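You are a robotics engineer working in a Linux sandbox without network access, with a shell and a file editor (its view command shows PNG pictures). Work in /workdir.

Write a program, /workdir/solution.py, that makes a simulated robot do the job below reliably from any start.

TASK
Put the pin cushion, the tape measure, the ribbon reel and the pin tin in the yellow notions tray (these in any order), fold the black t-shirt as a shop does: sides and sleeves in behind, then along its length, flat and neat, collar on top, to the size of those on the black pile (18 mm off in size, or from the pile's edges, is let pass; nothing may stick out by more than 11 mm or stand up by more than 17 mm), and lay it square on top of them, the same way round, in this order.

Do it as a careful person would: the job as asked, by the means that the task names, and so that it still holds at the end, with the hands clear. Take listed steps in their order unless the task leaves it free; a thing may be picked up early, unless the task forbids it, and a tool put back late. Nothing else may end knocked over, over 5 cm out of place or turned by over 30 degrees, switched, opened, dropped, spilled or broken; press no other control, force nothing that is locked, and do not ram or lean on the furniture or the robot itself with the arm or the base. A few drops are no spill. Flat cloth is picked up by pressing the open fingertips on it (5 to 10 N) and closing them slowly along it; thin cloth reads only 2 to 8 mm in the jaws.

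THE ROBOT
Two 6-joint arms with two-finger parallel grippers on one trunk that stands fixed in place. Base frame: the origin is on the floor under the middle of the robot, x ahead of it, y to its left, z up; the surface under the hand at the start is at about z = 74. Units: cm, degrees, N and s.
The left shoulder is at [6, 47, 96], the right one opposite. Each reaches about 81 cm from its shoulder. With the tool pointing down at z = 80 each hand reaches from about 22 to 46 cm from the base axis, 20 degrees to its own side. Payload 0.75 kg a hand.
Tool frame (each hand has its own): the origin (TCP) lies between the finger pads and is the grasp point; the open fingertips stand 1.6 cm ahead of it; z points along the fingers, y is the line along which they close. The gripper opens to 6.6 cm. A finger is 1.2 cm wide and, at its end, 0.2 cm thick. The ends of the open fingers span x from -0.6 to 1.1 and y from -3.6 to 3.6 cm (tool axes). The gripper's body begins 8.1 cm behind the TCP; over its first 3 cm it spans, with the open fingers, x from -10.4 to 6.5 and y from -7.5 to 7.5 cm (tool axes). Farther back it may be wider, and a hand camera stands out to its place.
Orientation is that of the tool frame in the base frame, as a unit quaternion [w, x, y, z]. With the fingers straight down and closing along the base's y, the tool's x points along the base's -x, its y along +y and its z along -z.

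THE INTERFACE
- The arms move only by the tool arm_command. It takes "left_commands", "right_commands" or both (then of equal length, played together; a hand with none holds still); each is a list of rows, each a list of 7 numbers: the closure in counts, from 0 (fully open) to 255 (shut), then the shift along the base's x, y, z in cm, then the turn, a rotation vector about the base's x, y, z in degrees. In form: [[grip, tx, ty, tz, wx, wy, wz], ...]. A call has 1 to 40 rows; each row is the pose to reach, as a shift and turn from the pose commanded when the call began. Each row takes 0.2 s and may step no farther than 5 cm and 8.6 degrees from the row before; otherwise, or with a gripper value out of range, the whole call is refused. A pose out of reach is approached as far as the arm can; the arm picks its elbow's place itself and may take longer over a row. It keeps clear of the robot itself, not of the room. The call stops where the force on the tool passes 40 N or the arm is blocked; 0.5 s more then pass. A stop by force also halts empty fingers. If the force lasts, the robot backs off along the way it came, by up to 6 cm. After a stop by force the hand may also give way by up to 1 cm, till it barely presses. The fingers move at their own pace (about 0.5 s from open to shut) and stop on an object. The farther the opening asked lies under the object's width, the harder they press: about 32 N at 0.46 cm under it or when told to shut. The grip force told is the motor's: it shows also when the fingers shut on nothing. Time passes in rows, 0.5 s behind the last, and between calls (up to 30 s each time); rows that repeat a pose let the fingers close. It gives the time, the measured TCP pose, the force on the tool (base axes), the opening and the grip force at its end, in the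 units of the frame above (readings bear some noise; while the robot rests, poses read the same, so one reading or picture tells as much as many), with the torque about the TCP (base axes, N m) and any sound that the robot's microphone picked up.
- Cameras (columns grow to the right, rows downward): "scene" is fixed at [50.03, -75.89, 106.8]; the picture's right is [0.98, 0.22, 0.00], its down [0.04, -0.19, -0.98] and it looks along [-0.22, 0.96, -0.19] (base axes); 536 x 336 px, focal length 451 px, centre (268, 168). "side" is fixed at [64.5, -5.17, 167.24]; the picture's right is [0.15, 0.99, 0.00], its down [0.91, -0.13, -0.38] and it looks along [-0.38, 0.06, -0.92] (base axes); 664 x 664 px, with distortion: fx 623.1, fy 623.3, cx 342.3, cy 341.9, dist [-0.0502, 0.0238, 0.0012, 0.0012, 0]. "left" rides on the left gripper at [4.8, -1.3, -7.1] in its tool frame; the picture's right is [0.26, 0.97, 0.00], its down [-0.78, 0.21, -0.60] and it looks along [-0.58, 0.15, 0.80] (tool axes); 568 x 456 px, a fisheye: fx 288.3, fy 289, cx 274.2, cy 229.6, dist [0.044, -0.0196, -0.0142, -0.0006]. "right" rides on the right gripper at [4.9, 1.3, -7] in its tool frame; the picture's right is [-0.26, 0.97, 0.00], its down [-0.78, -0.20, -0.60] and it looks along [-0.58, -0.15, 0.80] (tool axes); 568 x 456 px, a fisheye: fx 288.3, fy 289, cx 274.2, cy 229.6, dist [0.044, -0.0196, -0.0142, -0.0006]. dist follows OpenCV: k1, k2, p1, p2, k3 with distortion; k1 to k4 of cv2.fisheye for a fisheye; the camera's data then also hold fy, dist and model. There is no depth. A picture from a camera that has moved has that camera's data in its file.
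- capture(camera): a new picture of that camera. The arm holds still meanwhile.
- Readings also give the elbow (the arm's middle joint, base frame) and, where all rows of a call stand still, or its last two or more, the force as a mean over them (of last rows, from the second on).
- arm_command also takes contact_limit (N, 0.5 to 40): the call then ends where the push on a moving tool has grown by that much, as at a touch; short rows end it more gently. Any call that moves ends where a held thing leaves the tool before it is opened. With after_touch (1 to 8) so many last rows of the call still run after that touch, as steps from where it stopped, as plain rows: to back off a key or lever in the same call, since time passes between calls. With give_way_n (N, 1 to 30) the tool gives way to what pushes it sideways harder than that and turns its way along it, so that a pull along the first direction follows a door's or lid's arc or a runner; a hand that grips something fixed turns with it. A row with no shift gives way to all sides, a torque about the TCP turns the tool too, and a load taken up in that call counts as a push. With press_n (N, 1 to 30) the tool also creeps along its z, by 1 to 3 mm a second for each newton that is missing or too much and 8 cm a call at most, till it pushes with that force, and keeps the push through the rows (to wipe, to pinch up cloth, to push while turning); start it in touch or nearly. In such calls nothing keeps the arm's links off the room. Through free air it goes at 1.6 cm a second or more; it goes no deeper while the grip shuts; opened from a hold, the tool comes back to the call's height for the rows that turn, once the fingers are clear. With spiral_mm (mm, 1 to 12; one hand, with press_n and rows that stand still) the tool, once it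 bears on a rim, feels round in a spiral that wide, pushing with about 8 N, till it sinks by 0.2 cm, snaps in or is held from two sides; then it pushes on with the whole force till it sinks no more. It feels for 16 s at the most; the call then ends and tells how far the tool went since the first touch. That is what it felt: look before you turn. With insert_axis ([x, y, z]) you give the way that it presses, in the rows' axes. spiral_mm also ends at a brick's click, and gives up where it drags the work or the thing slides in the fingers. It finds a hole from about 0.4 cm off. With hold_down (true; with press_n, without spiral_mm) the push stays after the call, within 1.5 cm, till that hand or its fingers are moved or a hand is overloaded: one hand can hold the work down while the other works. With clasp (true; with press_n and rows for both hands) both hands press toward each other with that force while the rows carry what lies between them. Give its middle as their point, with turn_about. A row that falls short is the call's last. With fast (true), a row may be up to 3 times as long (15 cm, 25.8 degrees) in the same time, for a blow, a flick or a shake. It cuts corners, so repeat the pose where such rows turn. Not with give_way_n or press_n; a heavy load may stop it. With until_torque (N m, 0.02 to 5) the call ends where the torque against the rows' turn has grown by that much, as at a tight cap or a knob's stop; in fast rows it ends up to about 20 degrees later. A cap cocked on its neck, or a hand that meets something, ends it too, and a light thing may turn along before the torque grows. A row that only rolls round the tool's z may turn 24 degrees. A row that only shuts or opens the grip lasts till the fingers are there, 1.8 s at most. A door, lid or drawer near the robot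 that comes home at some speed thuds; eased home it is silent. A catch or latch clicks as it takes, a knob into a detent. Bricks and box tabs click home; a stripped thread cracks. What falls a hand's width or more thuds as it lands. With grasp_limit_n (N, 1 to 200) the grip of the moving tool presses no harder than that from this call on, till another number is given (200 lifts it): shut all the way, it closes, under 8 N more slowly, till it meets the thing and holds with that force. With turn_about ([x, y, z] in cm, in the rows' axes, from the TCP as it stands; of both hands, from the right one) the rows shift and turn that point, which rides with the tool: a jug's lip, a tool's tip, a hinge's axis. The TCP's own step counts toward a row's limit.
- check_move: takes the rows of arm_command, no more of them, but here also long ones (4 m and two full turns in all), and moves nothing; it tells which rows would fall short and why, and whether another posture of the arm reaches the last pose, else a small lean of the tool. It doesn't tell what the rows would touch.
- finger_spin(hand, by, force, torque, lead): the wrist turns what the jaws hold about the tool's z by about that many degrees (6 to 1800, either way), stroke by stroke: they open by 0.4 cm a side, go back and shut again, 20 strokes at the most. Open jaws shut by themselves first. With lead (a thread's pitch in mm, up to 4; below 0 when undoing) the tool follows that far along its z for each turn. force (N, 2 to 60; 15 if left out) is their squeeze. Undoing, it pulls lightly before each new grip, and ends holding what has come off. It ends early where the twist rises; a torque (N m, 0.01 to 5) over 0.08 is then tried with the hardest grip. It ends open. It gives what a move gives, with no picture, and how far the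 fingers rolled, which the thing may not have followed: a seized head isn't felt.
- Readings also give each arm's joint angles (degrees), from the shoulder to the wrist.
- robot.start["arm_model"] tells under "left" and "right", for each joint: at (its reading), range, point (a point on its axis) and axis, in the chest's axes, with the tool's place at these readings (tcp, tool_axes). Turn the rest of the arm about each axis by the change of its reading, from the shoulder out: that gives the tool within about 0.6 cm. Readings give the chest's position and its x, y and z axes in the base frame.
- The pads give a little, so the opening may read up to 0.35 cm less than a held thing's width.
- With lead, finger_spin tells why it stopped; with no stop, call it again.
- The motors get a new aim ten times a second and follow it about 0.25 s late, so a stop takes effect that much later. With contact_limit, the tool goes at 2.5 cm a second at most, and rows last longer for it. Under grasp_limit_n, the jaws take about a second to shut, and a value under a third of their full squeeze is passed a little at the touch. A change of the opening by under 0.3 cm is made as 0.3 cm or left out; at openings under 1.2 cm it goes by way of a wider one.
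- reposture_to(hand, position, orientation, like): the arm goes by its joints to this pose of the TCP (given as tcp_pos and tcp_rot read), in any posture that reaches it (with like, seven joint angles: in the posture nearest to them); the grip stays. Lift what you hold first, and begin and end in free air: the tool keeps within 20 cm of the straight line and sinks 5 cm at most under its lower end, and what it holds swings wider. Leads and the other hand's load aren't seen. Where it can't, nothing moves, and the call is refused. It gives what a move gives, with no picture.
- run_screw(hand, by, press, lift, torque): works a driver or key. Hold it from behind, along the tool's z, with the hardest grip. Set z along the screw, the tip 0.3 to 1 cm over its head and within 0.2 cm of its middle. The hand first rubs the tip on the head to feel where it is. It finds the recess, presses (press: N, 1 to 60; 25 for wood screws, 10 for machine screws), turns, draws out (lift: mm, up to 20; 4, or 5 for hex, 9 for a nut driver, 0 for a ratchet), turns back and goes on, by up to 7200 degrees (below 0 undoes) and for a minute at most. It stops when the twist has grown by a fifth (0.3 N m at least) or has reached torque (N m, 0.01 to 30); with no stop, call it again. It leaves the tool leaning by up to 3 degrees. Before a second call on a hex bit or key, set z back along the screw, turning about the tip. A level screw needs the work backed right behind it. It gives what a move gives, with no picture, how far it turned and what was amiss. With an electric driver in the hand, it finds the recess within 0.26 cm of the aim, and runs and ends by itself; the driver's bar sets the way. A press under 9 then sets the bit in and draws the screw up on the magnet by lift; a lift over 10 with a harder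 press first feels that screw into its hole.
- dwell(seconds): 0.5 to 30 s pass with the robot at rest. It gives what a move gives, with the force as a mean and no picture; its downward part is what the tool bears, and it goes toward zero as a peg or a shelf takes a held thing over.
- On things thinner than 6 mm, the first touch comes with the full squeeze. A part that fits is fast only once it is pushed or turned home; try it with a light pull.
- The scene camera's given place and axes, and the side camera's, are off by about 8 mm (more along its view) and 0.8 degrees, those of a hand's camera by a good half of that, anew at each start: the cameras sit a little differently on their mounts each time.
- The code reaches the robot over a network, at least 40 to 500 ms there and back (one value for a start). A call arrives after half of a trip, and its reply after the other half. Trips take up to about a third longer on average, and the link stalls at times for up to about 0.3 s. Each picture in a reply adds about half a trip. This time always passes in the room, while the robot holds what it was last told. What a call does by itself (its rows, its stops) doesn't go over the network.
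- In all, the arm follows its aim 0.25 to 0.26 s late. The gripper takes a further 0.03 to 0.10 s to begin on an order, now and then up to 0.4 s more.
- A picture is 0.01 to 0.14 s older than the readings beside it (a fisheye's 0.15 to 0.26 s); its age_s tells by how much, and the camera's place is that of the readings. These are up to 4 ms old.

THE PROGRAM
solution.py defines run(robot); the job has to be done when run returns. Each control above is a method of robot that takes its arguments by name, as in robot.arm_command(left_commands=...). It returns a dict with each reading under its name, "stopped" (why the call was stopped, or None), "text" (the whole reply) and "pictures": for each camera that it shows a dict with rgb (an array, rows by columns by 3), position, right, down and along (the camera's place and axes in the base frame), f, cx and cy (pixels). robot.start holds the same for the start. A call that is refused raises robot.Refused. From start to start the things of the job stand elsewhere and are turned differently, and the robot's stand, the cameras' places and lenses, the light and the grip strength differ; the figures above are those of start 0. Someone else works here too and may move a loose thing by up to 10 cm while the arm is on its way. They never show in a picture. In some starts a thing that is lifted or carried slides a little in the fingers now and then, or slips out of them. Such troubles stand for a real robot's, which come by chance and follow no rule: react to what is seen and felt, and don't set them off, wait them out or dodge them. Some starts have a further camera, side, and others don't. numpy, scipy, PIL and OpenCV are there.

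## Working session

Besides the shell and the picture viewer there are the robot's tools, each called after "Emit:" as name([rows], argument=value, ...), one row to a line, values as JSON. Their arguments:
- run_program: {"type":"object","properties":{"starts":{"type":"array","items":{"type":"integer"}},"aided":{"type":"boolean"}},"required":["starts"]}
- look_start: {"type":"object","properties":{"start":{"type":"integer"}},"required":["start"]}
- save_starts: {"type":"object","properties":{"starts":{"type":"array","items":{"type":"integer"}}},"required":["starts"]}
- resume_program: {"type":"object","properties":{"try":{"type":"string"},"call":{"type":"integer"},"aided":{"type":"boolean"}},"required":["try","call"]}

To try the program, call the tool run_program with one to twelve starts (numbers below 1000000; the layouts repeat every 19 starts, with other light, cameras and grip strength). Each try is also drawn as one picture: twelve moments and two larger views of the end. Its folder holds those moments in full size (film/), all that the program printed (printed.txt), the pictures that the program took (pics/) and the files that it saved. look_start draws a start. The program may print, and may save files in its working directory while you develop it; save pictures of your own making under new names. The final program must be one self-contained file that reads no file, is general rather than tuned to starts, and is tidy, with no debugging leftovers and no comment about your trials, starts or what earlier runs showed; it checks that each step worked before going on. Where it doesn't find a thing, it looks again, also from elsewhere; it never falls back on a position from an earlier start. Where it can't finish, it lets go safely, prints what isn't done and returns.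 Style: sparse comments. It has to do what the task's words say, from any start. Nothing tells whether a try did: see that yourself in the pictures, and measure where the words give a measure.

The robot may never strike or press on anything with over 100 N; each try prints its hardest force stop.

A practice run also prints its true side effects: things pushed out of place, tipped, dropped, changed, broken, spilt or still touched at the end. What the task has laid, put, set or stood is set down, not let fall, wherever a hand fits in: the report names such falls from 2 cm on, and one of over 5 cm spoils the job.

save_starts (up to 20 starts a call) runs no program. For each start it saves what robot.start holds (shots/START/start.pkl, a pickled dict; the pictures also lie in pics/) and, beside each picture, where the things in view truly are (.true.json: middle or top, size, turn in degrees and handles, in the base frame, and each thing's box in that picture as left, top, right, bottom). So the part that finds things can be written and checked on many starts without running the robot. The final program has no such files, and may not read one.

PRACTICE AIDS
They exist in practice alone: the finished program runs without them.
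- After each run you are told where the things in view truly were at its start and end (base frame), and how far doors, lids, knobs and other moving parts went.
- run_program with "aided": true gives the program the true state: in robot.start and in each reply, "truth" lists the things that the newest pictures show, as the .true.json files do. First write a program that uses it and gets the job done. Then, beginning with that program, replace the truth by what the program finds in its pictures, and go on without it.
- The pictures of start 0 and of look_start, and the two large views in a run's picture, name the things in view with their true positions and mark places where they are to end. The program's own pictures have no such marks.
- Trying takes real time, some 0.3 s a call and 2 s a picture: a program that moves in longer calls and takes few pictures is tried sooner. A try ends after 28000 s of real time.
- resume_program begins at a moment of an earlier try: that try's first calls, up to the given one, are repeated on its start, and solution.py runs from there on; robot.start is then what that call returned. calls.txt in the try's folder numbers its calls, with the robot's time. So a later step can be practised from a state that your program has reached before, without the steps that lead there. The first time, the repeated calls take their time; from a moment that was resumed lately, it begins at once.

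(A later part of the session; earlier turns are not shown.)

```bash
cd /workdir; cat dev/e_fold.py; cat dev/f_main.py
```

```text
# ---------------------------------------------------------------- folding

FOLDED, STRIP = np.array([23.3, 20.6]), 19.8
PATIENCE = 850.0


def inward(hand, yaw, tilt=24):
    """Closing along the heading yaw and leaning off the other hand, so that the two fit side by side."""
    return tool(yaw - 90 * SIDE[hand], tilt)


class Folder(Spreader):

    def pat(self, pats, z=TABLE):
        """pats: {hand: [(xy, rot)]}. Presses the open fingertips down there to set the creases."""
        for spots in zip(*pats.values()):
            paths = {}
            for h, (xy, rot) in zip(pats, spots):
                lowest = np.abs(leaning(h, at(xy, z), rot).as_matrix()[2, :2]) @ [0.9, 2.5]
                paths[h] = [(at(xy, z + lowest + dz), rot, counts(5.0)) for dz in (5.5, 1.5, -0.3, -0.3, 5.5)]
            if not self.arms.move(paths):
                self.arms.move({h: [(at(self.arms.aim[h][0], z + 6), None, None)] for h in pats})

    def outline_frame(self, size):
        """Frame in the middle of the oblong silhouette, with its length and its width."""
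        chart = self.chart
        core = chart.grown(chart.grown(self.mask, -2), 2)
        middle, angle, *_ = chart.box(core)
        pose, size = fit_rectangle(outline(chart, self.mask)[None], (*middle, angle), np.array(size), 3.0)
        frame = Frame(pose, pose[2])
        ahead = frame.local(chart.xy[self.mask])[:, 0]
        return Frame(frame.place((ahead.max() + ahead.min()) / 2, 0), pose[2]), np.ptp(ahead) + chart.cell, size[1] + chart.cell

    def end_of(self, frame, left, sign):
        """How far ahead (sign 1) or back (sign -1) the silhouette reaches on a line along the frame."""
        points = frame.local(self.chart.xy[self.mask])
        return sign * (np.max(sign * points[np.abs(points[:, 1] - left) < 0.7, 0], initial=-99) + self.chart.cell / 2)

    def side_of(self, frame, ahead, sign):
        """How far to the left (sign 1) or the right (sign -1) the silhouette reaches, for each step along the frame."""
        points = frame.local(self.chart.xy[self.mask])
        return np.array([np.max(sign * points[np.abs(points[:, 0] - a) < 0.5, 1], initial=0) for a in ahead]) + self.chart.cell / 2

    def flip(self, hand, tip, frame, across, ahead=None, closing=None):
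        """Pegs a tip of the silhouette and lays it over in a low arc, as a mirror at across / 2 from the frame's axis would."""
        arms, s = self.arms, SIDE[hand]
        into = self.corner(tip)[1]
        rot = level_tool(hand, tip, (into if closing is None else closing) + 90)
        if not self.pegs({hand: (tip, into, rot)}, 2.0):
            return
        start, yaw = arms.aim[hand][0][:2], yaw_of(rot)
        here = frame.local(start)
        goal = frame.place(here[0] if ahead is None else ahead, s * min(across - s * here[1], s * here[1] - 2))
        turn, lean = np.clip(wrap(2 * (frame.yaw - yaw)), -90, 90), 0 if ahead is None else 15
        low = 1.3 + np.clip(2 * (distance(hand, goal) - 70.5), 0, 4)
        arc = [(at(start + a * (goal - start), TABLE + 0.27 * norm(goal - start) * (1 - abs(2 * a - 1) ** 1.6) + low * min(1, 4 * a)),
                tool(yaw + a * turn, lean * a, frame.yaw + 90 * s), None) for a in np.linspace(0, 1, 9)[1:]]
        self.bear({hand: arc}, [hand], slack=6, step=3)
        self.let_go([hand], 2.5)

    def fold_sleeves(self, frame):
        """Returns the frame between the collar's tips, with both sleeves laid over the back."""
        goal = Frame((np.clip(64.5, self.near + 35, self.near + 40.5), 0), 0)
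        for _ in range(3):
            if norm(frame.origin - goal.origin) > 2:
                step = Frame((max(goal.origin[0], frame.origin[0] - 7), 0), 0)
                self.shove(frame, step, max(self.near + 4, 32) - step.origin[0], 12)
                self.survey()
                frame = self.fit_shape() or step
        for h, s in SIDE.items():
            for _ in range(3):
                self.flip(h, self.extreme(turned([0.25, s], frame.yaw)), frame, STRIP + 0.1)
                self.survey()
                side = self.side_of(frame, np.arange(-4, -19, -1), s)
                log("SIDES", side[::2].round(1))
                if side.max() < STRIP / 2 + 1.7:
                    break
            else:
                raise Slip("a sleeve would not stay folded in")
        return frame

    def fold_sides(self, frame):
        """Slides the hem onto the table and lays its corners over."""
        goal = Frame((max(self.near + 2.5, 28) + LENGTH, 0), 0)
        for _ in range(3):
            self.shove(frame, goal, 63.5 - goal.origin[0], 8, 0.7)
            self.survey()
            frame = Frame(goal.place(self.end_of(goal, 0, 1) + 1.3, 0), 0)
            log("AHEAD", frame.origin - goal.origin)
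            if frame.origin[0] > goal.origin[0] - 4:
                break
        back = self.end_of(goal, 0, -1)
        levels = np.r_[back + np.arange(43, 24, -2), back + 5]
        left, right = self.side_of(goal, levels, 1), self.side_of(goal, levels, -1)
        slope, middle = np.polyfit(levels - back, (left - right) / 2, 1, w=np.r_[np.ones(10), 2.0 * (left[-1] + right[-1] > 28)])
        frame = Frame(goal.place(back, middle), np.degrees(np.arctan(slope)))
        log("HEM", frame.origin, frame.yaw, left[-1], right[-1])
        for h, s in SIDE.items():
            for _ in range(3):
                tip = self.extreme(turned([-0.4, s], frame.yaw))
                log("CORNER", h, frame.local(tip))
                if s * frame.local(tip)[1] > STRIP / 2 + 1.5:
                    self.flip(h, tip, frame, STRIP - 1.1, 0.9, frame.yaw - 75 * s)
                    self.survey()

    def fold_lengthwise(self):
        frame, length, width = self.outline_frame((46, STRIP))
        sides = np.array([self.side_of(frame, np.arange(19, -22, -2), s) for s in (1, -1)])
        lefts = {h: s * (width / 2 - 2.2) for h, s in SIDE.items()}
        hem = {h: self.end_of(frame, lefts[h], -1) for h in HANDS}
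        log("STRIP", frame.origin, frame.yaw, length, width, hem, sides[:, ::2].round(1))
        side_shot(self.arms)
        if length < LENGTH - 4 or abs(width - STRIP) > 2 or np.abs(sides - width / 2).max() > 2:
            raise Slip("the sides are not folded in straight")
        if not self.pegs({h: (frame.place(hem[h], lefts[h]), frame.yaw, inward(h, frame.yaw)) for h in HANDS}, 2.0):
            raise Slip("the hem could not be pinched")
        line = Frame(frame.place((24 - frame.origin[0]) / along(frame.yaw)[0], 0), frame.yaw)
        top = length / 2 - np.mean(list(hem.values())) - 10.5
        self.carry(lefts, [(line, 2.5, 5), (line, -1, 20), (line, 0.3 * top, 20), (line, top - 12, 14)], rest=2)
        line, top = self.collar_end(line, top)
        self.carry(lefts, [(line, top - 7.2, 9), (line, top - 2.4, 4), (line, top - 0.3, 1.8)], slack=2.5, step=2)
        self.lay_down(HANDS, line.yaw)

    def carry(self, lefts, points, step=3.0, **options):
        """Moves both hands side by side through points (frame, ahead, height over the table)."""
        self.bear({h: [(at(f.place(ahead, lefts[h]), TABLE + z), inward(h, f.yaw), None) for f, ahead, z in points]
                   for h in HANDS}, step=step, **options)

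    def collar_end(self, line, top):
        """Looks past the held hem: the line through the middle of the shoulders, and how far along it the collar ends."""
        chart = Chart(top - 6, top + 6, -15, 15, 0.2)
        window = Chart(0, 1, 0, 1, 0.2)
        window.xy, window.x = line.origin + turned(chart.xy, line.yaw), chart.x
        black = np.ones(chart.x.shape, bool)
        for h in HANDS:
            colour, seen = self.eyes.picture(h).top(window, TABLE + 0.5)
            black &= dark(colour) | ~seen
        points = chart.xy[chart.blobs(chart.grown(chart.grown(black, -0.2), 0.2), 1)[0]]
        end = points[:, 0].max()
        band = points[np.abs(points[:, 0] - end + 3.8) < 0.6, 1]
        log("COLLAR end", top, end, band.min(), band.max(), line.place(end, (band.min() + band.max()) / 2))
        if abs(end - top) > 5 or not 17 < np.ptp(band) < 24:
            return line, top
        return Frame(line.place(0, (band.min() + band.max()) / 2), line.yaw), end

    def bundle(self):
        """Frame, length and width of the folded shirt on the table."""
        self.survey()
        frame, length, width = self.outline_frame((24, FOLDED[1]))
        widest = np.abs(frame.local(self.chart.xy[self.mask])[:, 1]).max()
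        log("BUNDLE", frame.origin, frame.yaw, length, width, widest)
        side_shot(self.arms)
        if not 21 < length < 28 or abs(width - FOLDED[1]) > 2.2 or widest > width / 2 + 2:
            raise Slip("the shirt is not folded to size")
        return frame, length, width

    def twist(self, spot, by):
        """Turns the folded shirt under the left hand's open fingertips."""
        yaw = radial("left", spot) - by / 2
        self.arms.bear_on({"left": [(at(spot, TABLE + z), tool(yaw), OPEN) for z in (6, 2.5, 0.8)]}, 4.5)
        self.arms.move({"left": [(None, tool(yaw + a), None) for a in np.linspace(0, by, 5)[1:]]
                        + [(at(spot, TABLE + z), None, None) for z in (3, 8)]}, step=2.5, turn=6)

    def turn_round(self):
        """Sets the creases, twists the folded shirt half round under one hand, and slides it away to make room for the pile."""
        frame, length, width = self.bundle()
        self.pat({h: [(frame.place(a, s * (width / 2 - 1.3)), inward(h, frame.yaw)) for a in (length / 2 - 4.5, length / 2 - 13.5)]
                  for h, s in SIDE.items()})
        self.arms.rest("right")
        spot = np.array([max(self.near + 12, 44), 7.0])
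        rot = level_tool("left", frame.origin, radial("left", frame.origin))
        sunk = self.arms.bear_on({"left": [(at(frame.origin, TABLE + z), rot, OPEN) for z in (8, 3, 0.9)]}, 3.3)["left"]
        self.arms.move({"left": [(at(spot, TABLE + z), rot, None) for z in (0.8 - sunk, 3, 5)]}, step=2.5)
        turn = 180 - frame.yaw
        for _ in range(3):
            if abs(turn) > 20:
                self.twist(spot, 1.05 * turn)
                frame = self.bundle()[0]
                spot, turn = frame.origin, wrap(-frame.yaw - 45, 180) + 45
        goal = Frame((self.pile.station[0] + 28, 0), 0)
        for _ in range(3):
            if frame.origin[0] < goal.origin[0] - 4 or abs(frame.yaw) > 10:
                self.shove(frame, goal, 62 - goal.origin[0], 7.7, 0.9)
                frame, *size = self.bundle()
        self.pile.beside = frame.origin, frame.yaw, np.array(size) / 2
        self.arms.rest("left")

    def fold(self):
        """Folds the shirt, beginning anew where a step fails."""
        while self.arms.reply["time_s"] < PATIENCE:
            try:
                log("STEP")
                if frame := self.advance():
                    log("FLAT")
                    self.fold_sides(self.fold_sleeves(frame))
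                    self.fold_lengthwise()
                    return self.turn_round()
            except Slip as slip:
                log("SLIP", slip)
                if not any(map(self.holds, HANDS)):
                    self.arms.withdraw()
        raise Trouble("the shirt could not be folded neatly")


# ---------------------------------------------------------------- onto the pile

BITE, TRAILING = 3.6, (0.6, 0.6)


def edge_on(hand, yaw, pitch, dip):
    """Fingers pointing at the other hand and dipping, then turned over about the line between the hands."""
    return Rot.from_euler("yz", [pitch, yaw], degrees=True) * tool(0, 90 - dip, -90 * SIDE[hand])


class Stacker(Folder):

    def scoop(self, frame, ahead, press, thickness):
        """Slips a finger under each side of the folded shirt and shuts on it; returns the pitch that the reach demands.

        The jaws' opening tells whether they have all its layers; if not, they let go and None is returned.
        """
        down, shut, opening, dip = {}, {}, 6.4, 56
        sides = {h: self.side_of(frame, [ahead], s)[0] for h, s in SIDE.items()}
        lag = min(range(0, -31, -3), key=lambda pitch: sum(
            Posture(h, at(frame.place(ahead, s * (sides[h] - BITE)), TABLE), edge_on(h, frame.yaw, pitch, dip)).lack()
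            for h, s in SIDE.items()))
        for h, s in SIDE.items():
            rot = edge_on(h, frame.yaw, lag, dip)
            closing = rot.apply([0, -s, 0])

            def pose(inside, width, dz):
                xy = frame.place(ahead, s * (sides[h] - inside))
                return at(xy, pressing(h, xy, rot) + dz) + width / 2 * closing, rot, counts(width)

            down[h] = [pose(-1, opening, dz) for dz in (7, 2, 0.5, -press)]
            shut[h] = [pose(k * (BITE + 1) - 1, (1 - k) * opening, 0.8 * max(k - 0.35, 0) - press) for k in np.linspace(0, 1, 7)[1:]]
        if self.grasp(down, shut, False, 7.5) and min(map(self.arms.width, HANDS)) > thickness:
            return lag
        log("TAKE missed", [self.arms.width(h) for h in HANDS])
        self.let_go(HANDS, opening)

    def take_bundle(self):
        """Takes the folded shirt by both sides of its open end, farther from that end if a layer is missed."""
        for inset, press, thickness in ((4.8, 0, 0.42), (5.6, -0.15, 0.4), (6.4, 0.15, 0.35), (6.4, 0, 0.3)):
            frame, length, width = self.bundle()
            lag = self.scoop(frame, inset - length / 2, press, thickness)
            if lag is not None:
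                grips = np.array([frame.local(self.arms.aim[h][0][:2]) for h in HANDS])
                log("TAKE", lag, grips, [self.arms.width(h) for h in HANDS])
                return Frame(frame.place(*grips.mean(0)), frame.yaw), np.ptp(grips[:, 1]) / 2, lag, width, inset
        raise Slip("the folded shirt could not be taken up")

    def turn_over(self, half, points, **options):
        """Moves both hands, twice half apart, through points (frame, ahead, height over the table, pitch, dip)."""
        self.bear({h: [(at(f.place(ahead, s * half), TABLE + z), edge_on(h, f.yaw, pitch, dip), None)
                       for f, ahead, z, pitch, dip in points] for h, s in SIDE.items()}, lean=False, **options)

    def lay_on_pile(self):
        """Hangs the folded shirt taut from its open end and lays it on the pile fold first, which turns it face up."""
        pile, arms = self.pile, self.arms
        frame, half, lag, width, inset = self.take_bundle()
        square = Frame(pile.top(), pile.top()[2])
        goal, end = Frame(square.place(*TRAILING), square.yaw), FOLDED[0] / 2
        top, high = pile.height, pile.height + FOLDED[0] + 1.6 - inset
        log("TOP", pile.top(), pile.mark)
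        pile.beside = None
        try:
            self.turn_over(half, [(frame, -1.5, 5, lag + 8, 40)], step=3)
            self.turn_over(width / 2 - 0.2, [(frame, -3.5, 12, lag + 35, 18)], step=3, rest=2)
            half = norm(arms.tip("left") - arms.tip("right")) / 2 + 0.1
            log("TAUT", width / 2 - 0.2, half)
            self.turn_over(half, [(frame, -4.5, 20, lag + 62, 3), (frame, -5, high + 3, 75, 0),
                                  (goal, -end - 0.4, high + 3, 80, 12)], step=3, rest=3)
            side_shot(arms, "scene")
            self.turn_over(half, [(goal, -end - 0.4, high, 85, 12), (goal, 2.1 - end, high - 2.5, 95, 10),
                                  (goal, end - inset - 4.5, top + 5.5, 150 + lag, -12),
                                  (goal, end - inset + 0.8, top + 1.5, 175 + lag, -25)], slack=2.5, step=2)
        except Slip:
            arms.move({h: [(at(arms.aim[h][0], TABLE + 14), None, None)] for h in HANDS}, lean=False)
            raise
        finally:
            self.slip_out(goal.yaw)
        return square

    def slip_out(self, yaw):
        """Opens the fingers, draws them out sideways and turns the hands back."""
        paths = {}
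        for h, s in SIDE.items():
            tip, rot = self.arms.aim[h]
            up, back = rot.apply([0, 1.0, 0]), -rot.apply([0, 0, 1.0])
            up *= np.sign(up[2])
            paths[h] = [(tip + 1.3 * up + far * back, None, counts(2.6)) for far in (0, 5)] + [(tip + 8 * back + 8 * UP, None, None)]
            paths[h] += [(None, tool(yaw, 45, yaw - 90 * s) * Rot.from_euler("z", s * roll, degrees=True), None) for roll in (-100, 0)]
        self.arms.move(paths, lean=False, step=2.5)

    def smooth(self, goal):
        """Pats the shirt on the pile flat, from its middle out to its sides."""
        z, last = TABLE + self.pile.height - 0.2, max(-9.7, self.near - 0.5 - goal.origin[0])
        flanks = {h: [(goal.place(a, 5.5 * s), tool(goal.yaw - 90 * s)) for a in (-5, 1)] for h, s in SIDE.items()}
        self.arms.rest("left")
        self.pat({"right": [(goal.place(a, 0), tool(goal.yaw)) for a in (6.5, 2, -2, -6, last)] + flanks["right"]}, z)
        self.arms.rest("right")
        self.pat({"left": flanks["left"]}, z)
        self.pat({h: [(goal.place(a, 8 * s), inward(h, goal.yaw)) for a in (-7.2, 4.8, -1.2)] for h, s in SIDE.items()}, z)
        self.arms.rest("left")

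    def inspect(self, goal):
        """The size of the shirt's outline on the pile; it has to lie there square and face up."""
        edge, patch, raised = self.pile.sight()
        edge = raised(edge, self.pile.height + 1.1)
        pose, size = fit_rectangle(edge[None], (*goal.origin, goal.yaw), FOLDED, 3.0)
        out = off_square(edge, pose[:2], pose[2], size / 2).max()
        log("ONPILE", goal.local(pose[:2]), pose[2] - goal.yaw, size, out, len(patch) and goal.local(raised(patch, self.pile.height + 2).mean(0)))
        side_shot(self.arms)
        side_shot(self.arms, "scene")
        collar_away = len(patch) and goal.local(raised(patch, self.pile.height + 2).mean(0))[0] < 0
        askew = norm(pose[:2] - goal.origin) > 2 or abs(pose[2] - goal.yaw) > 6.5
        if askew or not collar_away or np.abs(size - FOLDED).max() > 3 or out > 2:
            raise Slip("the shirt does not lie neatly on the pile")
        return size

    def take_off(self):
        """Gets the shirt into the left hand, from on the pile or beside it, and holds it out of the pile's way."""
        arms, pile = self.arms, self.pile
        arms.withdraw()
        for _ in range(3):
            middle = pile.pose[:2]
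            if not self.gather({"left": (middle, level_tool("left", middle, 0))}, pile.height):
                self.let_go(["left"])
                self.survey()
                edge = outline(self.chart, self.mask)
                crowded = 3 * np.maximum(6 - off_square(edge, middle, pile.pose[2], pile.size / 2), 0)
                tips = {h: edge[np.argmin(np.linalg.norm(edge - SHOULDER[h][:2], axis=1) + crowded)] for h in HANDS}
                hand = "left" if distance("left", tips["left"]) < 67 else "right"
                arms.rest(other(hand))
                if self.pinch({hand: self.corner(tips[hand], 2.5)}) and hand == "right":
                    arms.move({hand: [(arms.aim[hand][0] + 35 * UP, None, None), (at(middle, TABLE + 35), None, None),
                                      (at(middle, TABLE + pile.height + 5), None, None)]})
            if self.holds("left"):
                arms.move({"left": [(at(arms.aim["left"][0], 128), None, None), ((42, 22, 130), tool(-30, 50), None)]})
                pile.beside = None
                return
            arms.withdraw()
        raise Trouble("the shirt could not be taken up anew")

    def stack(self):
        """Folds the shirt and lays it on the pile; if it does not land well, it is taken off and folded anew."""
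        pile = self.pile
        while True:
            self.fold()
            pile.fetch()
            try:
                goal = self.lay_on_pile()
                self.smooth(goal)
                return pile.topped(self.inspect(goal))
            except Slip as slip:
                log("SLIP", slip)
                if self.arms.reply["time_s"] > PATIENCE:
                    pile.topped(FOLDED)
                    raise
            self.take_off()
            pile.measure()
            pile.slide(pile.home, np.array([4, 4, 16]))


# ---------------------------------------------------------------- the job

def attempt(arms, what, step):
    """Does a step and takes the hands clear; if it fails, says so and returns False."""
    try:
        try:
            step()
        finally:
            arms.withdraw()
    except Exception as trouble:
        log("FAILED", what, __import__("traceback").format_exc())
        print("Not done: %s (%s)" % (what, trouble))
        return False
    return True


def work(arms):
    eyes = Eyes(arms)
    pictures = eyes.calibrate()
    near, left_end = table_edges(pictures)
    notions = Notions(arms, eyes, pictures, near, left_end)
    shirt = Stacker(arms, eyes, notions, pictures, near, left_end)
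    keep(arms=arms, eyes=eyes, notions=notions, cloth=shirt, pile=shirt.pile)
    arms.rest("right")
    if attempt(arms, "putting the notions in the tray, and all that follows", notions.clear_away):
        attempt(arms, "folding the shirt and laying it on the pile", shirt.stack)
        attempt(arms, "putting the pile back", shirt.pile.put_back)
    if attempt(arms, "putting the tray back", notions.put_back_tray):
        attempt(arms, "keeping the notions in the tray", lambda: notions.clear_away(aside=False))
    log("END"); shirt.pile.sight()
    side_shot(arms)
    side_shot(arms, "scene")


def run(robot):
    arms = Arms(robot)
    attempt(arms, "finding the things, and all that follows", lambda: work(arms))
```

```bash
cd /workdir; cat dev/a_motion.py
```

```text
"""Clears the notions into their tray, folds the black t-shirt and lays it on the pile.

Poses are those of the fingertips, in the base frame, in cm and degrees.
"""
from itertools import combinations, product

import cv2
import numpy as np
from scipy import ndimage
from scipy.optimize import least_squares
from scipy.spatial.transform import Rotation as Rot

HANDS = ("left", "right")
SIDE = {"left": 1.0, "right": -1.0}
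SHOULDER = {h: np.array([6.0, 47.0 * SIDE[h], 96.0]) for h in HANDS}
UPPER_ARM, FOREARM, HAND, TIP, JAWS = 30.58, 30.0, 20.0, 1.6, 6.6
SOFTNESS = np.array([0, 0.025, 0.009, 0.1, 0.04, 0])
FRICTION = np.array([0.05, 0.8, 0.35, 0.2, 0.2, 0.1])
OPEN, SHUT, EMPTY = 0.0, 255.0, 0.075
STILL = (None, None, None)
TABLE = 74.0
UP = np.array([0.0, 0.0, 1.0])
SQUARE = np.array([[1, 1], [1, -1], [-1, -1], [-1, 1]])
DOWN = Rot.from_matrix(np.diag([-1.0, 1.0, -1.0]))


class Trouble(Exception):
    """A step that could not be done."""


# ---------------------------------------------------------------- geometry

def norm(v):
    return float(np.linalg.norm(v))


def unit(v):
    return np.asarray(v, float) / (norm(v) + 1e-12)


def heading(v):
    return float(np.degrees(np.arctan2(v[1], v[0])))


def along(angle):
    return np.stack([np.cos(np.radians(angle)), np.sin(np.radians(angle))], -1)


def turned(points, angle):
    c, s = along(angle)
    return np.asarray(points, float) @ np.array([[c, s], [-s, c]])


def wrap(angle, period=360.0):
    return (angle + period / 2) % period - period / 2


def at(xy, z):
    return np.array([xy[0], xy[1], z], float)


def other(hand):
    return HANDS[1 - HANDS.index(hand)]


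def radial(hand, p):
    return heading(np.asarray(p)[:2] - SHOULDER[hand][:2])


def distance(hand, p):
    return norm(np.asarray(p)[:2] - SHOULDER[hand][:2])


def swing(toward, tilt):
    c, s = along(toward)
    return Rot.from_rotvec(np.radians(tilt) * np.array([s, -c, 0.0]))


def tool(yaw=0.0, tilt=0.0, toward=None):
    """Fingers down and closing across the heading yaw, then swung by tilt toward a heading."""
    return swing(yaw if toward is None else toward, tilt) * Rot.from_euler("z", yaw, degrees=True) * DOWN


def counts(width):
    return float(np.clip(SHUT * (1 - width / JAWS), OPEN, SHUT))


# ---------------------------------------------------------------- arms

class Posture:
    """The arm's joints for a fingertip pose; spare is the reach left over."""

    def __init__(self, hand, tip, rot):
        x, y, z = rot.as_matrix().T
        shoulder, wrist = SHOULDER[hand], tip - (HAND + TIP) * z
        w = wrist - shoulder
        r, d = np.hypot(w[0], w[1]), norm(w)
        lowest = np.radians(81.0)
        if np.arctan2(r, w[2]) > lowest:
            spare = FOREARM - np.hypot(max(r - UPPER_ARM * np.sin(lowest), 0.0), w[2] - UPPER_ARM * np.cos(lowest))
        else:
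            spare = UPPER_ARM + FOREARM - d
        self.spare = min(spare, d - 14.0)
        cos = min((UPPER_ARM ** 2 + d * d - FOREARM ** 2) / (2 * UPPER_ARM * d), 1.0)
        upper = np.arctan2(r, w[2]) - np.arccos(cos)
        out, side = np.array([w[0], w[1], 0.0]) / r, np.array([-w[1], w[0], 0.0]) / r
        elbow = shoulder + UPPER_ARM * (np.sin(upper) * out + np.cos(upper) * UP)
        fore = unit(wrist - elbow)
        under = fore[2] * out - (fore @ out) * UP
        twist = np.arctan2(z @ side, z @ under)
        hinge = np.cos(twist) * side - np.sin(twist) * under
        roll = np.arctan2(hinge @ x, hinge @ y)
        bend = np.arccos(fore[2]) - upper
        self.angles = np.degrees([np.arctan2(w[1], w[0]), upper, bend, twist, np.arccos(np.clip(fore @ z, -1, 1)), roll])
        self.axes = np.array([UP, side, side, fore, hinge, z])
        self.pivots = np.array([shoulder, shoulder, elbow, wrist, wrist, wrist])
        self.tip, self.rot = tip, rot

    def lack(self, margin=1.2):
        """How far the pose lies outside what the arm does with ease."""
        twist, pitch, roll = self.angles[3:]
        beyond = max(18 - pitch, pitch - 119, 0) + max(abs(twist) - 100, 0) + max(abs(roll) - 165, 0)
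        return max(margin - self.spare, 0) + 0.3 * beyond

    def response(self, point):
        """Turn and shift of a point of the hand for one degree of each joint."""
        return np.radians(self.axes.T), np.radians(np.cross(self.axes, point - self.pivots).T)

    def changed(self, by):
        """The fingertip pose after small changes of the joints."""
        turn, shift = self.response(self.tip)
        return self.tip + shift @ by, Rot.from_rotvec(turn @ by) * self.rot

    def sag(self):
        """How far the soft joints give under the hand's weight."""
        lever = self.tip - self.rot.apply([0, 0, 14.0]) - self.pivots
        return SOFTNESS * (np.cross(lever, -UP) * self.axes).sum(1)


def leaning(hand, tip, rot, margin=1.2):
    """The orientation rot, swung toward or away from the shoulder no more than the reach demands."""
    toward = radial(hand, tip)
    best, least = rot, np.inf
    for tilt in sorted(np.arange(-60.0, 100.0, 1.5), key=abs):
        swung = swing(toward, tilt) * rot
        lack = Posture(hand, tip, swung).lack(margin)
        if lack == 0:
            return swung
        if lack < least:
            best, least = swung, lack
    return best


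def between(start, goal, step, turn):
    """Evenly spaced rows from start (left out) to goal, within the given shift and turn."""
    n, turns = 1, {}
    for h, (p, r, _) in goal.items():
        turns[h] = (r * start[h][1].inv()).as_rotvec()
        shift = norm(p - start[h][0]) + TIP * norm(turns[h])
        n = max(n, int(np.ceil(shift / step)), int(np.ceil(np.degrees(norm(turns[h])) / turn)))
    return [{h: (p + s * (goal[h][0] - p), Rot.from_rotvec(s * turns[h]) * r, g + s * (goal[h][2] - g))
             for h, (p, r, g) in start.items()} for s in np.arange(1, n) / n] + [goal]


class Arms:
    """Moves the fingertips through waypoints, allowing for the joints' offsets, sag and friction."""

    def __init__(self, robot):
        self.robot = robot
        self.reply = robot.start
        self.offsets = {h: np.zeros(6) for h in HANDS}
        self.grip = {h: OPEN for h in HANDS}
        self.level, self.touches = {h: 0.0 for h in HANDS}, {h: [] for h in HANDS}
        self.aim, self.sent, self.lead, self.unsure = {}, {}, {}, set()
        for h in HANDS:
            self.take_over(h)

    def take_over(self, hand):
        """Goes on from where the hand has got to."""
        posture = Posture(hand, *self.reading(hand))
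        self.aim[hand], self.sent[hand] = self.pose(hand), posture.changed(-posture.sag())
        self.lead[hand] = np.zeros(6)
        self.unsure.add(hand)

    def pin_down(self, hand):
        """After a move through free air, what the hand misses by tells the pose that was really commanded."""
        (tip, rot), (aim, aim_rot), (sent, sent_rot) = self.pose(hand), self.aim[hand], self.sent[hand]
        self.sent[hand] = sent + tip - aim, rot * aim_rot.inv() * sent_rot
        self.unsure.remove(hand)

    def reading(self, hand):
        w, x, y, z = self.reply[hand + "_tcp_rot"]
        rot = Rot.from_quat([x, y, z, w])
        return np.array(self.reply[hand + "_tcp_pos"], float) + rot.apply([0, 0, TIP]), rot

    def pose(self, hand):
        """The reading, less what is known of its error."""
        tip, rot = Posture(hand, *self.reading(hand)).changed(self.offsets[hand])
        return tip - self.level[hand] * UP, rot

    def tip(self, hand):
        return self.pose(hand)[0]

    def width(self, hand):
        return float(self.reply[hand + "_gripper_width"])

    def force(self, hand):
        return np.array(self.reply[hand + "_force"], float)

    def move(self, paths, step=4.2, turn=7.5, rest=0, lean=True, **options):
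        """paths: per hand, waypoints (tip, rot, grip), where None keeps the value before. True if all were reached."""
        rows = [{h: (*self.aim[h], self.grip[h]) for h in paths}]
        for i in range(max(map(len, paths.values()))):
            goal = {}
            for h, path in paths.items():
                point = path[i] if i < len(path) else STILL
                p, r, g = (old if new is None else new for new, old in zip(point, rows[-1][h]))
                p = np.asarray(p, float)
                goal[h] = (p, leaning(h, p, r) if lean and (point[0] is not None or point[1] is not None) else r, g)
            for row in between(rows[-1], goal, step, turn):
                if lean and row is not goal:
                    row = {h: (p, leaning(h, p, r, 0.6), g) for h, (p, r, g) in row.items()}
                rows += between(rows[-1], row, 4.6, 8.0)
        sent = [{h: (*self.sent[h], self.grip[h]) for h in paths}]
        angles = {h: Posture(h, *self.aim[h]).angles for h in paths}
        for row in rows[1:] + rest * rows[-1:]:
            command = {}
            for h, (p, r, g) in row.items():
                posture = Posture(h, p, r)
                self.lead[h] = np.clip(self.lead[h] + wrap(posture.angles - angles[h]) / 0.3, -1, 1)
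                angles[h], self.aim[h] = posture.angles, (p, r)
                p, r = posture.changed(FRICTION * self.lead[h] - posture.sag() - self.offsets[h])
                command[h] = (p + self.level[h] * UP, r, g)
            sent += between(sent[-1], command, 4.95, 8.55)
        done = all(self.play(sent[first:first + 40], options) for first in range(1, len(sent), 40))
        for h in paths:
            if not done:
                self.take_over(h)
            elif h in self.unsure and self.aim[h][0][2] > TABLE + 9 and norm(self.aim[h][0] - rows[0][h][0]) > 4:
                self.pin_down(h)
        return done

    def play(self, rows, options):
        commands = {}
        for h in rows[0]:
            p0, r0 = self.sent[h]
            tcp0 = p0 - r0.apply([0, 0, TIP])
            commands[h + "_commands"] = [
                np.r_[g, p - r.apply([0, 0, TIP]) - tcp0, (r * r0.inv()).as_rotvec(degrees=True)].tolist()
                for p, r, g in (row[h] for row in rows)]
        self.reply = self.robot.arm_command(**commands, **options)
        done = not self.reply["stopped"] and "out of reach" not in self.reply["text"]
        for h, (p, r, self.grip[h]) in rows[-1].items():
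            tip, rot = self.reading(h)
            self.sent[h] = p, r
            done &= norm(tip - p) < 4.5 and (rot * r.inv()).magnitude() < np.radians(11)
        return done

    def go(self, hand, tip=None, rot=None, grip=None, **options):
        return self.move({hand: [(tip, rot, grip)]}, **options)

    def reach(self, hand, tip, rot=None, grip=None, within=0.35):
        """Goes to a place and makes up for what is left of the way."""
        done = self.go(hand, tip, rot, grip, step=3.0)
        miss = tip - self.tip(hand)
        if done and norm(miss) > within:
            done = self.go(hand, tip + np.clip(miss, -1, 1))
        return done

    def stiffness(self, hand):
        return 700 / distance(hand, self.aim[hand][0])

    def bear_on(self, paths, force):
        """Plays paths that end on a surface and sinks or rises till each hand bears on it lightly; returns how far each sank."""
        sunk = dict.fromkeys(paths, 0.0)
        done = self.move(paths)
        for _ in range(4):
            felt = {h: self.force(h)[2] for h in paths}
            steps = {h: (4.5 if felt[h] < force else 11 - felt[h]) / self.stiffness(h) for h in paths if not force <= felt[h] < 15}
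            if done and steps:
                done = self.move({h: [(self.aim[h][0] - steps[h] * UP, None, None)] for h in steps})
                sunk.update({h: sunk[h] + steps[h] for h in steps})
        return sunk

    def note_touch(self, hand, higher):
        """The table was felt that much higher than expected; the hand's heights follow the recent touches."""
        self.touches[hand].append(self.level[hand] + higher)
        change = float(np.clip(np.median(self.touches[hand][-7:]), -1, 1)) - self.level[hand]
        self.level[hand] += change
        self.aim[hand] = self.aim[hand][0] - change * UP, self.aim[hand][1]

    def rest(self, hand):
        """Lifts the open hand and brings it to its own side, by the joints if the straight way is barred."""
        tip, rot = np.array([34.0, 32 * SIDE[hand], 104.0]), tool()
        lifted = at(self.aim[hand][0], max(self.aim[hand][0][2], TABLE + 16))
        if not self.move({hand: [(lifted, None, None), (tip, rot, OPEN)]}):
            self.reply = self.robot.reposture_to(
                hand=hand, position=(tip + TIP * UP).tolist(), orientation=np.roll(rot.as_quat(), 1).tolist(),
                like=list(self.robot.start[hand + "_joint angles"]))
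            self.take_over(hand)

    def withdraw(self):
        """Sets down whatever the hands hold and takes them clear."""
        for h in HANDS:
            if self.grip[h] == SHUT:
                if self.width(h) > EMPTY:
                    self.go(h, at(self.aim[h][0], TABLE + 1), contact_limit=10)
                self.go(h, grip=OPEN)
        for h in sorted(HANDS, key=lambda h: -self.aim[h][0][2]):
            self.rest(h)
```

```bash
cd /workdir; cat dev/d_cloth.py dev/d_spread.py
```

```text
# ---------------------------------------------------------------- handling cloth

GATHER = 5.6


def level_tool(hand, xy, yaw):
    """The orientation nearest to tool(yaw), either way round, that reaches xy with both fingertips level."""
    outward = radial(hand, xy)
    turn = wrap(yaw - outward, 180)
    for share in (1, 0.8, 0.6, 0.4, 0.2, 0):
        for tilt in range(0, 46 if share == 0 else 40, 3):
            rot = tool(outward + share * turn, tilt)
            if Posture(hand, at(xy, TABLE), rot).lack(1.5) == 0:
                return rot
    return tool(outward, 45)


def yaw_of(rot):
    return heading(rot.apply([-1.0, 0, 1.0]))


def pressing(hand, xy, rot):
    """The height to ask for so that the fingertips bear on the table: the arm is stiffer near its shoulder."""
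    return TABLE + 0.9 * abs(rot.apply([1.0, 0, 0])[2]) + np.interp(distance(hand, xy), [35, 48, 58, 66, 72], [0.25, 0.1, -0.15, -0.5, -0.7])


class Slip(Trouble):
    """The cloth got away or does not lie as it should; it can be taken up anew."""


class Frame:
    """A place and a heading on the table; points in it are given as (ahead, left)."""

    def __init__(self, origin, yaw):
        self.origin, self.yaw = np.array(origin[:2], float), yaw

    def place(self, ahead, left):
        return self.origin + turned([ahead, left], self.yaw)

    def local(self, points):
        return turned(points - self.origin, -self.yaw)


class Cloth:
    """Sees the shirt on the table, pinches it up and lets it go."""

    def __init__(self, arms, eyes, notions, pictures, near, left_end):
        self.arms, self.eyes, self.notions, self.near = arms, eyes, notions, near
        self.takes, self.lays, self.misses, self.by_sleeve = 0, 0, 0, False
        self.chart = Chart(near + 0.3, near + 58, -55, min(left_end - 1, 48), 0.3)
        chart = Chart(near + 1, near + 58, -88, 25, 0.4)
        share, count = votes(pictures, chart, TABLE + 1, lambda colour: ~pale(colour) & ~yellow(colour))
        solid = ndimage.binary_fill_holes((share > 0.85) & (count > 1))
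        blobs = sorted(chart.blobs(chart.grown(chart.grown(solid, -4), 4), 120)[:2], key=lambda b: chart.y[b].mean())
        if len(blobs) < 2:
            raise Trouble("the shirt and the pile could not be told apart")
        middle, yaw, length, width = chart.box(blobs[0])
        self.pile = Pile(arms, eyes, near, (*middle, wrap(yaw, 90)))

    def without_pile(self, picture, chart):
        scale = (picture.place[2] - TABLE) / (picture.place[2] - TABLE - self.pile.height)
        corners = np.vstack([self.pile.corners(), picture.place[:2] + scale * (self.pile.corners() - picture.place[:2])])
        return ~chart.grown(chart.hull(corners), 1.2)

    def silhouette(self, pictures):
        """Sets the shirt's mask on the chart, and the mask of its print; False if it is not in the pictures."""
        chart = self.chart
        black, bright = np.zeros((2, *chart.x.shape), bool)
        for p in pictures:
            colour, seen = p.top(chart, TABLE + 0.3)
            seen &= self.without_pile(p, chart)
            black |= seen & dark(colour)
            bright |= seen & ~dark(colour)
        blobs = chart.blobs(chart.grown(chart.grown(black & ~bright, -0.4), 0.4), 40)
        if blobs:
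            self.mask, self.pictures, self.seen = blobs[0], pictures, black | bright
            self.print = chart.grown(chart.grown(self.mask & bright, -0.6), 0.6)
        return bool(blobs)

    def survey(self):
        """Looks at the shirt with both hands, from elsewhere if it does not show."""
        x = np.clip(self.near + 7, 33, 39)
        for y, yaw in ((14, -15), (34, 5)):
            if self.silhouette(self.eyes.look({h: ((x, y * s, 112), tool(yaw * s)) for h, s in SIDE.items()})):
                return
        raise Trouble("the shirt is not to be seen")

    def extreme(self, direction):
        edge = outline(self.chart, self.mask)
        return edge[np.argmax(edge @ direction)]

    def corner(self, tip, depth=1.6):
        """The place to pinch a tip of the silhouette, and the heading into the cloth there."""
        around = self.mask & (np.linalg.norm(self.chart.xy - tip, axis=-1) < 4)
        inward = unit(self.chart.xy[around].mean(0) - tip)
        return tip + depth * inward, heading(inward)

    def covered(self, frame, ahead, left):
        """The share of an oblong, given by its ranges in a frame, that the silhouette covers."""
        points = np.stack(np.meshgrid(np.arange(*ahead, 0.5), np.arange(*left, 0.5)), -1)
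        return float(self.chart.sample(self.mask, frame.origin + turned(points, frame.yaw)).mean())

    def holds(self, hand):
        return self.arms.grip[hand] == SHUT and self.arms.width(hand) > EMPTY

    def grasp(self, down, shut, on_table=True, force=4.5):
        """Plays the way down, makes sure of the press, and plays the closing; True if all these hands then hold cloth."""
        arms = self.arms
        sunk = arms.bear_on(down, force + min(self.misses, 3))
        higher = {h: (arms.force(h)[2] - 7) / arms.stiffness(h) - sunk[h] for h in down}
        shut = {h: [(p - sunk[h] * UP, r, g) for p, r, g in shut[h]] for h in shut}
        if arms.reply["stopped"] or not arms.move(shut, rest=1, grasp_limit_n=200):
            if arms.reply["stopped"]:
                self.let_go(shut, JAWS)
                return False
            arms.move({h: [(None, None, SHUT)] for h in shut}, rest=2)
        held = list(filter(self.holds, shut))
        for h in held * on_table:
            log("TOUCH", h, distance(h, arms.aim[h][0]), sunk[h], arms.level[h] + higher[h])
            arms.note_touch(h, higher[h])
        self.misses = 0 if len(held) == len(shut) else self.misses + 1
        return not self.misses

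    def gather(self, grasps, base=0.0):
        """grasps: {hand: (xy, rot)}. Presses the open fingertips on the cloth, base above the table, and shuts them."""
        down, shut = {}, {}
        for h, (xy, rot) in grasps.items():
            z = pressing(h, xy, rot) + base
            down[h] = [(at(xy, z + dz), rot, counts(GATHER)) for dz in (8, 2.2, 0.8, 0)]
            shut[h] = [(at(xy, z + 0.3 * s), None, counts(GATHER * (1 - s))) for s in (0.2, 0.4, 0.6, 0.8, 1)]
        return self.grasp(down, shut, not base)

    def pinch(self, grasps):
        """grasps: {hand: (xy, yaw)}. Gathers the cloth there, closing across that heading as far as the reach allows."""
        return self.gather({h: (xy, level_tool(h, xy, yaw)) for h, (xy, yaw) in grasps.items()})

    def take_tips(self, tips, depths=(1.6, 3, 4.5)):
        """tips: {hand: a tip of the silhouette}. Pinches them, farther in after a miss."""
        for depth in depths:
            if self.pinch({h: self.corner(tip, depth) for h, tip in tips.items() if not self.holds(h)}):
                return True
        self.let_go(tips)
        return False

    def pegs(self, grasps, depth=1.8, margin=0.8):
        """grasps: {hand: (place on the outline, heading into the cloth, rot)}. Pinches the edge from outside, deeper after a miss."""
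        for more in (0.0, 1.0, 2.0):
            down, shut, opening = {}, {}, depth + margin + more
            for h, (edge, into, rot) in grasps.items():
                if not self.holds(h):
                    closing = rot.apply([0, 1.0, 0])
                    closing *= np.sign(closing[:2] @ along(into))
                    onward, inside = at(unit(closing[:2]), 0), at(along(into), 0)
                    outer = at(edge, pressing(h, edge, rot) - 0.1 * more) - margin * onward
                    outer += (1.3 + more) * (inside - (inside @ onward) * onward)
                    down[h] = [(outer + opening / 2 * closing + dz * UP, rot, counts(opening)) for dz in (4 if more else 7, 2.2, 0.8, 0)]
                    shut[h] = [(outer + 0.75 * s * opening * onward + (1 - s) * opening / 2 * closing, None, counts(opening * (1 - s)))
                               for s in (0.25, 0.5, 0.75, 1)]
            if self.grasp(down, shut):
                return True
        self.let_go(grasps)
        return False

    def bear(self, paths, hands=HANDS, slack=0.0, **options):
        """A move with cloth in these hands; one that lays it down may end early, within slack of its goal."""
        if not self.arms.move(paths, **options) or not all(map(self.holds, hands)):
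            if any(norm(self.arms.tip(h) - paths[h][-1][0]) >= slack for h in hands):
                raise Slip("the shirt slipped from the fingers")

    def let_go(self, hands, opening=4.0, lift=7.0):
        self.arms.move({h: [(None, None, counts(opening)), (self.arms.aim[h][0] + lift * UP, None, None)] for h in hands})

    def lay_down(self, hands, onward, far=3.5):
        """Opens the fingers and strokes the pinched edge flat in a heading."""
        stroke = at(far * along(onward), 0)
        self.arms.move({h: [(None, None, counts(2.4))] + [(self.arms.aim[h][0] + share * stroke + dz * UP, None, None)
                                                           for share, dz in ((0.7, 0), (1, 2), (1, 7))] for h in hands}, step=2.5)

    def shove(self, start, goal, ahead, half, thickness=0.3):
        """Slides the shirt from one frame to another, under a light press of both hands side by side."""
        z = TABLE + thickness
        sunk = self.arms.bear_on({h: [(at(start.place(ahead, half * s), z + dz), tool(-45 * s, 35), counts(2.0)) for dz in (6, 1.3, 0)]
                                  for h, s in SIDE.items()}, 3.3)
        self.arms.move({h: [(at(goal.place(ahead, half * s), z + dz), None, None) for dz in (-sunk[h], 1.5, 6)]
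                        for h, s in SIDE.items()}, step=1.8)


# ---------------------------------------------------------------- spreading the shirt out

LENGTH, HALF = 48.5, 17.2
SHAPE = np.array([[-1.3, 0], [-1, 3], [0, 5.2], [-5.5, 17.5], [-9, 24.5], [-18.5, 21.5], [-19.5, HALF], [-LENGTH, HALF]])


class Spreader(Cloth):
    """Works the shirt from any heap to lying flat, face down, with its hem toward the robot."""

    def trail(self, hand, short):
        """Lets the shirt hang from one hand, then draws it out over the table, so that its lowest point trails last."""
        s, free, arms = SIDE[hand], other(hand), self.arms
        x = max(self.near + 15, 38)
        top = np.array([x, s * (47 - np.sqrt(70 ** 2 - (x - 6) ** 2)), 132])
        end = top + ([-8, 38 * s, -47] if short else [-8, 57 * s, -41])
        self.bear({hand: [(arms.aim[hand][0] + 8 * UP, None, None), (top, tool(radial(hand, top), 60), None), STILL,
                          (top - 32 * short * UP, None, None), (end, tool(radial(hand, end), 35 if short else 15), None)],
                   free: [(arms.aim[free][0] + 8 * UP, None, OPEN), ((x - 10, -38 * s, 104), tool(), None), STILL, STILL,
                          ((x - 5, -5 * s, 104), tool(), None)]}, [hand], rest=2)
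        return unit(top[:2] - end[:2])

    def take_lowest(self, hand, way):
        """Pinches the end of the trailing shirt; False if that is out of reach or not to be had."""
        watch = self.arms.aim[hand]
        for depth in (1.5, 2.5, 4):
            if self.silhouette([self.eyes.picture(hand)]):
                log("LOWEST", hand, self.extreme(way))
                if distance(hand, self.extreme(way)) > 71:
                    break
                if self.pinch({hand: self.corner(self.extreme(way), depth)}):
                    return True
                self.let_go([hand])
                self.arms.go(hand, *watch, OPEN, rest=2)
            else:
                self.arms.go(hand, watch[0] - at(3 * depth * way, -4), rest=2)
        return False

    def chain(self, hand):
        """From one hold, the hands take the lowest point in turn, till they have two corners far apart."""
        enough, self.by_sleeve = (42 if self.by_sleeve else 47, 47, 0), False
        for least in enough:
            if not any(self.take_lowest(other(hand), self.trail(hand, short)) for short in (False, True)):
                self.arms.withdraw()
                raise Slip("the shirt's lowest point could not be pinched")
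            span, hand = norm(self.arms.tip("left") - self.arms.tip("right")) + 2, other(hand)
            log("SPAN", span)
            if span > least:
                break
        self.lays = 0
        self.stretch(span, 28, 35)

    def side_by_side(self, span, yaws, toward, points, **options):
        """Moves both hands, span apart, through points (x, z, tilt)."""
        self.bear({h: [((x, s * span / 2, z), tool(yaws[h], tilt, -toward * s), None) for x, z, tilt in points]
                   for h, s in SIDE.items()}, **options)

    def raise_both(self, z):
        self.bear({h: [(at(self.arms.aim[h][0], z), None, None)] for h in HANDS})

    def stretch(self, span, end, drop):
        """Hangs the shirt between the hands and lays it down toward the robot, but not past the table's edge."""
        far, stop = min(end + drop + 3, 75), max(end, self.near + 3.5)
        short = (stop - end) / (far - end)
        self.raise_both(92)
        self.side_by_side(span, {"left": -50, "right": 50}, 50,
                          [(48, TABLE + drop + 8, 40), (far, TABLE + drop + 4, 50),
                           (stop, TABLE + 2 + short * (drop + 2), 10 + 40 * short), (stop, TABLE + 2, 10)], slack=6)
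        self.let_go(HANDS)

    def span(self, grasped):
        """How far apart the hands can hold what they have just taken from the table."""
        if not grasped:
            raise Slip("a corner of the shirt could not be pinched")
        return norm(self.arms.aim["left"][0] - self.arms.aim["right"][0]) + 0.6

    def bays(self):
        """The bays of the outline, deepest first: depth, bottom and nearer cape. At an armpit, that cape is the sleeve."""
        edge, found = outline(self.chart, self.mask), []
        capes = np.sort(cv2.convexHull(edge.astype(np.float32), returnPoints=False).ravel())
        for first, last in zip(capes, np.r_[capes[1:], capes[0] + len(edge)]):
            shore = edge[np.arange(first, last + 1) % len(edge)]
            depths = np.abs(Frame(shore[0], heading(shore[-1] - shore[0])).local(shore)[:, 1])
            bottom = shore[depths.argmax()]
            if bottom[0] > self.near + 2 and self.chart.sample(self.chart.grown(self.seen, -1.0), [bottom])[0] > 0.5:
                found.append((depths.max(), bottom, min(shore[0], shore[-1], key=lambda cape: norm(cape - bottom))))
        return sorted(found, key=lambda bay: -bay[0])

    def sleeves(self):
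        """The tips of both sleeves, by hand, if the shirt lies folded along a diagonal with a sleeve far off, or both armpits show."""
        tips, bays = {h: self.extreme([-0.4, s]) for h, s in SIDE.items()}, self.bays()
        fold = Frame((tips["left"] + tips["right"]) / 2, heading(tips["left"] - tips["right"]) - 90)
        far = self.extreme(along(fold.yaw))
        ahead, left = fold.local(far)
        hand = "left" if left > 0 else "right"
        armpits = [fold.local(bottom)[1] for depth, bottom, cape in bays if depth > 2 and fold.local(cape)[0] > 8]
        log("diagonal?", tips, ahead, left, armpits, bays[:2])
        if norm(tips["left"] - tips["right"]) > 46 and 19 < ahead < 39 and abs(left) < 22 and distance(hand, far) < 73:
            if armpits and SIDE[hand] * (armpits[0] - left) > -3 and norm(far - tips[other(hand)]) > 41.5:
                return {**tips, hand: far}
        tips = dict(zip(HANDS, sorted((cape for depth, _, cape in bays[:2] if depth > 2.5), key=lambda cape: -cape[1])))
        if len(tips) == 2 and norm(tips["left"] - tips["right"]) > 45 and max(self.awkwardness(h, tips[h]) for h in HANDS) < 2:
            return tips

    def hem(self):
        """Frame in the middle of the hem, heading out of the shirt, and half its length, if it lies open on the far side."""
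        found = []
        for out in range(-45, 46, 15):
            left, right = self.extreme(along(out + 45)), self.extreme(along(out - 45))
            edge, half = Frame((left + right) / 2, heading(left - right) - 90), norm(left - right) / 2
            if -3 < half - HALF < 1 and abs(wrap(edge.yaw)) < 40:
                missing = 1 - self.covered(edge, (-15, -1.5), (2 - half, half - 2))
                beside = sum(self.covered(edge, (-12, -1.5), side) for side in ((half + 2.5, half + 6), (-half - 6, -half - 2.5)))
                beyond = self.covered(edge, (1.5, 4), (-half, half))
                if missing < 0.06 and beside < 0.1 and beyond < 0.1:
                    found.append((abs(half - HALF) + 10 * (missing + beside + beyond), edge, half))
        log("hem?", [(f[0], f[1].origin, f[1].yaw, f[2]) for f in found[:1] + found[-1:]])
        return min(found, key=lambda f: f[0])[1:] if found else None

    def use_hem(self, edge, half):
        """Lays the shirt by its hem if both corners can be had; else brings them nearer."""
        corners = {h: (edge.place(0, s * half), edge.yaw - 135 * s) for h, s in SIDE.items()}
        if all(distance(h, corners[h][0]) < 68.5 for h in HANDS):
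            self.lay_by_hem(corners)
        else:
            self.shove(edge, Frame((min(edge.origin[0] - 2, 59), 0), 0), -9, 11)

    def lay_by_hem(self, corners):
        """Hangs the shirt from the corners of its hem and draws it down toward the robot in one sweep."""
        line = heading(corners["left"][0] - corners["right"][0])
        rots = {h: level_tool(h, corners[h][0], line) for h in HANDS}
        span = self.span(self.pegs({h: (*corners[h], rots[h]) for h in HANDS}))
        yaws = {h: np.copysign(90, wrap(yaw_of(rots[h]) + 90 - line)) for h in HANDS}
        self.raise_both(88)
        self.side_by_side(span, yaws, 22, [(48, 127, 60)])
        self.side_by_side(span, yaws, 22, [(71, 126, 80), (69, 116, 72), (50, 97, 45), (30, 77, 10), (25.3, 75.3, 0)],
                          slack=8, step=4.6, turn=8)
        self.lay_down(HANDS, 180, 1.5)

    def fit_shape(self):
        """Frame between the collar's tips of a shirt that lies flat, collar away; None if it does not."""
        sheet = Chart(-75, 25, -45, 45, 0.3)
        polygon = (np.vstack([SHAPE, SHAPE[::-1] * [1, -1]]) - sheet.origin)[:, ::-1] / sheet.cell
        inside = cv2.fillPoly(np.zeros(sheet.x.shape, np.uint8), [np.round(polygon).astype(np.int32)], 1)
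        depth = sheet.cell * (ndimage.distance_transform_edt(inside) - ndimage.distance_transform_edt(1 - inside))
        edge = outline(self.chart, self.mask)
        edge = edge[(edge[:, 0] > self.near + 1.5) & (self.chart.sample(self.chart.grown(self.seen, -1.0), edge) > 0.5)]
        if self.chart.area(self.mask) < 900:
            return None

        def misses(pose):
            return sheet.sample(depth, Frame(pose, pose[2]).local(edge))

        start = [edge[:, 0].max(), self.chart.y[self.mask].mean(), 0]
        pose = least_squares(misses, start, loss="cauchy", x_scale=[1, 1, 2], max_nfev=40).x
        frame = Frame(pose, pose[2])
        ahead, left = frame.local(edge).T
        body, collar = np.abs(misses(pose)[abs(left) < HALF + 2]), misses(pose)[(ahead > -8) & (abs(left) < 12)]
        log("flat?", pose, np.percentile(body, [50, 90, 100]), collar.max(initial=0), self.chart.area(self.print))
        if np.percentile(body, 90) < 2 and collar.max(initial=0) < 1.9 and abs(frame.yaw) < 20:
            return frame

    def awkwardness(self, hand, points):
        """How far points lie outside the part of the table where a hand pinches with ease."""
        return (np.maximum(np.linalg.norm(points - SHOULDER[hand][:2], axis=-1) - 68, 0)
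                + np.maximum(max(self.near, 25) + 2 - points[..., 0], 0)
                + np.maximum(2.5 - off_square(points, *self.notions.tray, TRAY_HALF), 0))

    def take_any(self):
        """Pinches a sleeve if one shows; else the tip farthest from the shirt's middle, or the next time the one farthest ahead."""
        middle = self.chart.xy[self.mask].mean(0)
        capes = [(h, cape) for depth, _, cape in self.bays()[:2] for h in sorted(HANDS, key=lambda h: distance(h, cape))
                 if depth > 2.5 and self.awkwardness(h, cape) < 1.5]
        self.by_sleeve = bool(capes) and not self.misses
        hand, middle = capes[0] if self.by_sleeve else ("right" if middle[1] < 3 else "left", middle)
        self.arms.rest(other(hand))
        if self.by_sleeve:
            tip = middle
        else:
            self.silhouette(self.pictures + [self.eyes.look_at(hand, middle, 38, -10 * SIDE[hand])])
            edge = outline(self.chart, self.mask)
            score = edge[:, 0] if self.takes % 2 else np.linalg.norm(edge - middle, axis=1) - 0.15 * edge[:, 0]
            tip, self.takes = edge[np.argmax(score - 5 * self.awkwardness(hand, edge))], self.takes + 1
        log("ANY", hand, tip, self.by_sleeve)
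        self.take_tips({hand: tip}, (1.5, 4, 7))

    def advance(self):
        """One step toward the flat lay, chosen by how the shirt lies; returns its frame once it is flat and face down."""
        for hand in HANDS:
            if self.holds(hand):
                return self.chain(hand)
        self.survey()
        side_shot(self.arms)
        frame = self.fit_shape()
        if frame and self.chart.area(self.print) < 10:
            return frame
        self.lays += 1
        if frame:
            # Face up: with the hands on each other's sides of the shirt, the next lay comes out face down.
            self.pinch({"right": (frame.place(max(self.near + 4, 31) - frame.origin[0], 11), 70)})
        elif self.lays < 8 and (hem := self.hem()):
            self.use_hem(*hem)
        elif self.lays < 5 and (tips := self.sleeves()):
            self.stretch(self.span(self.take_tips(tips)), 27, 38)
        else:
            self.take_any()
```

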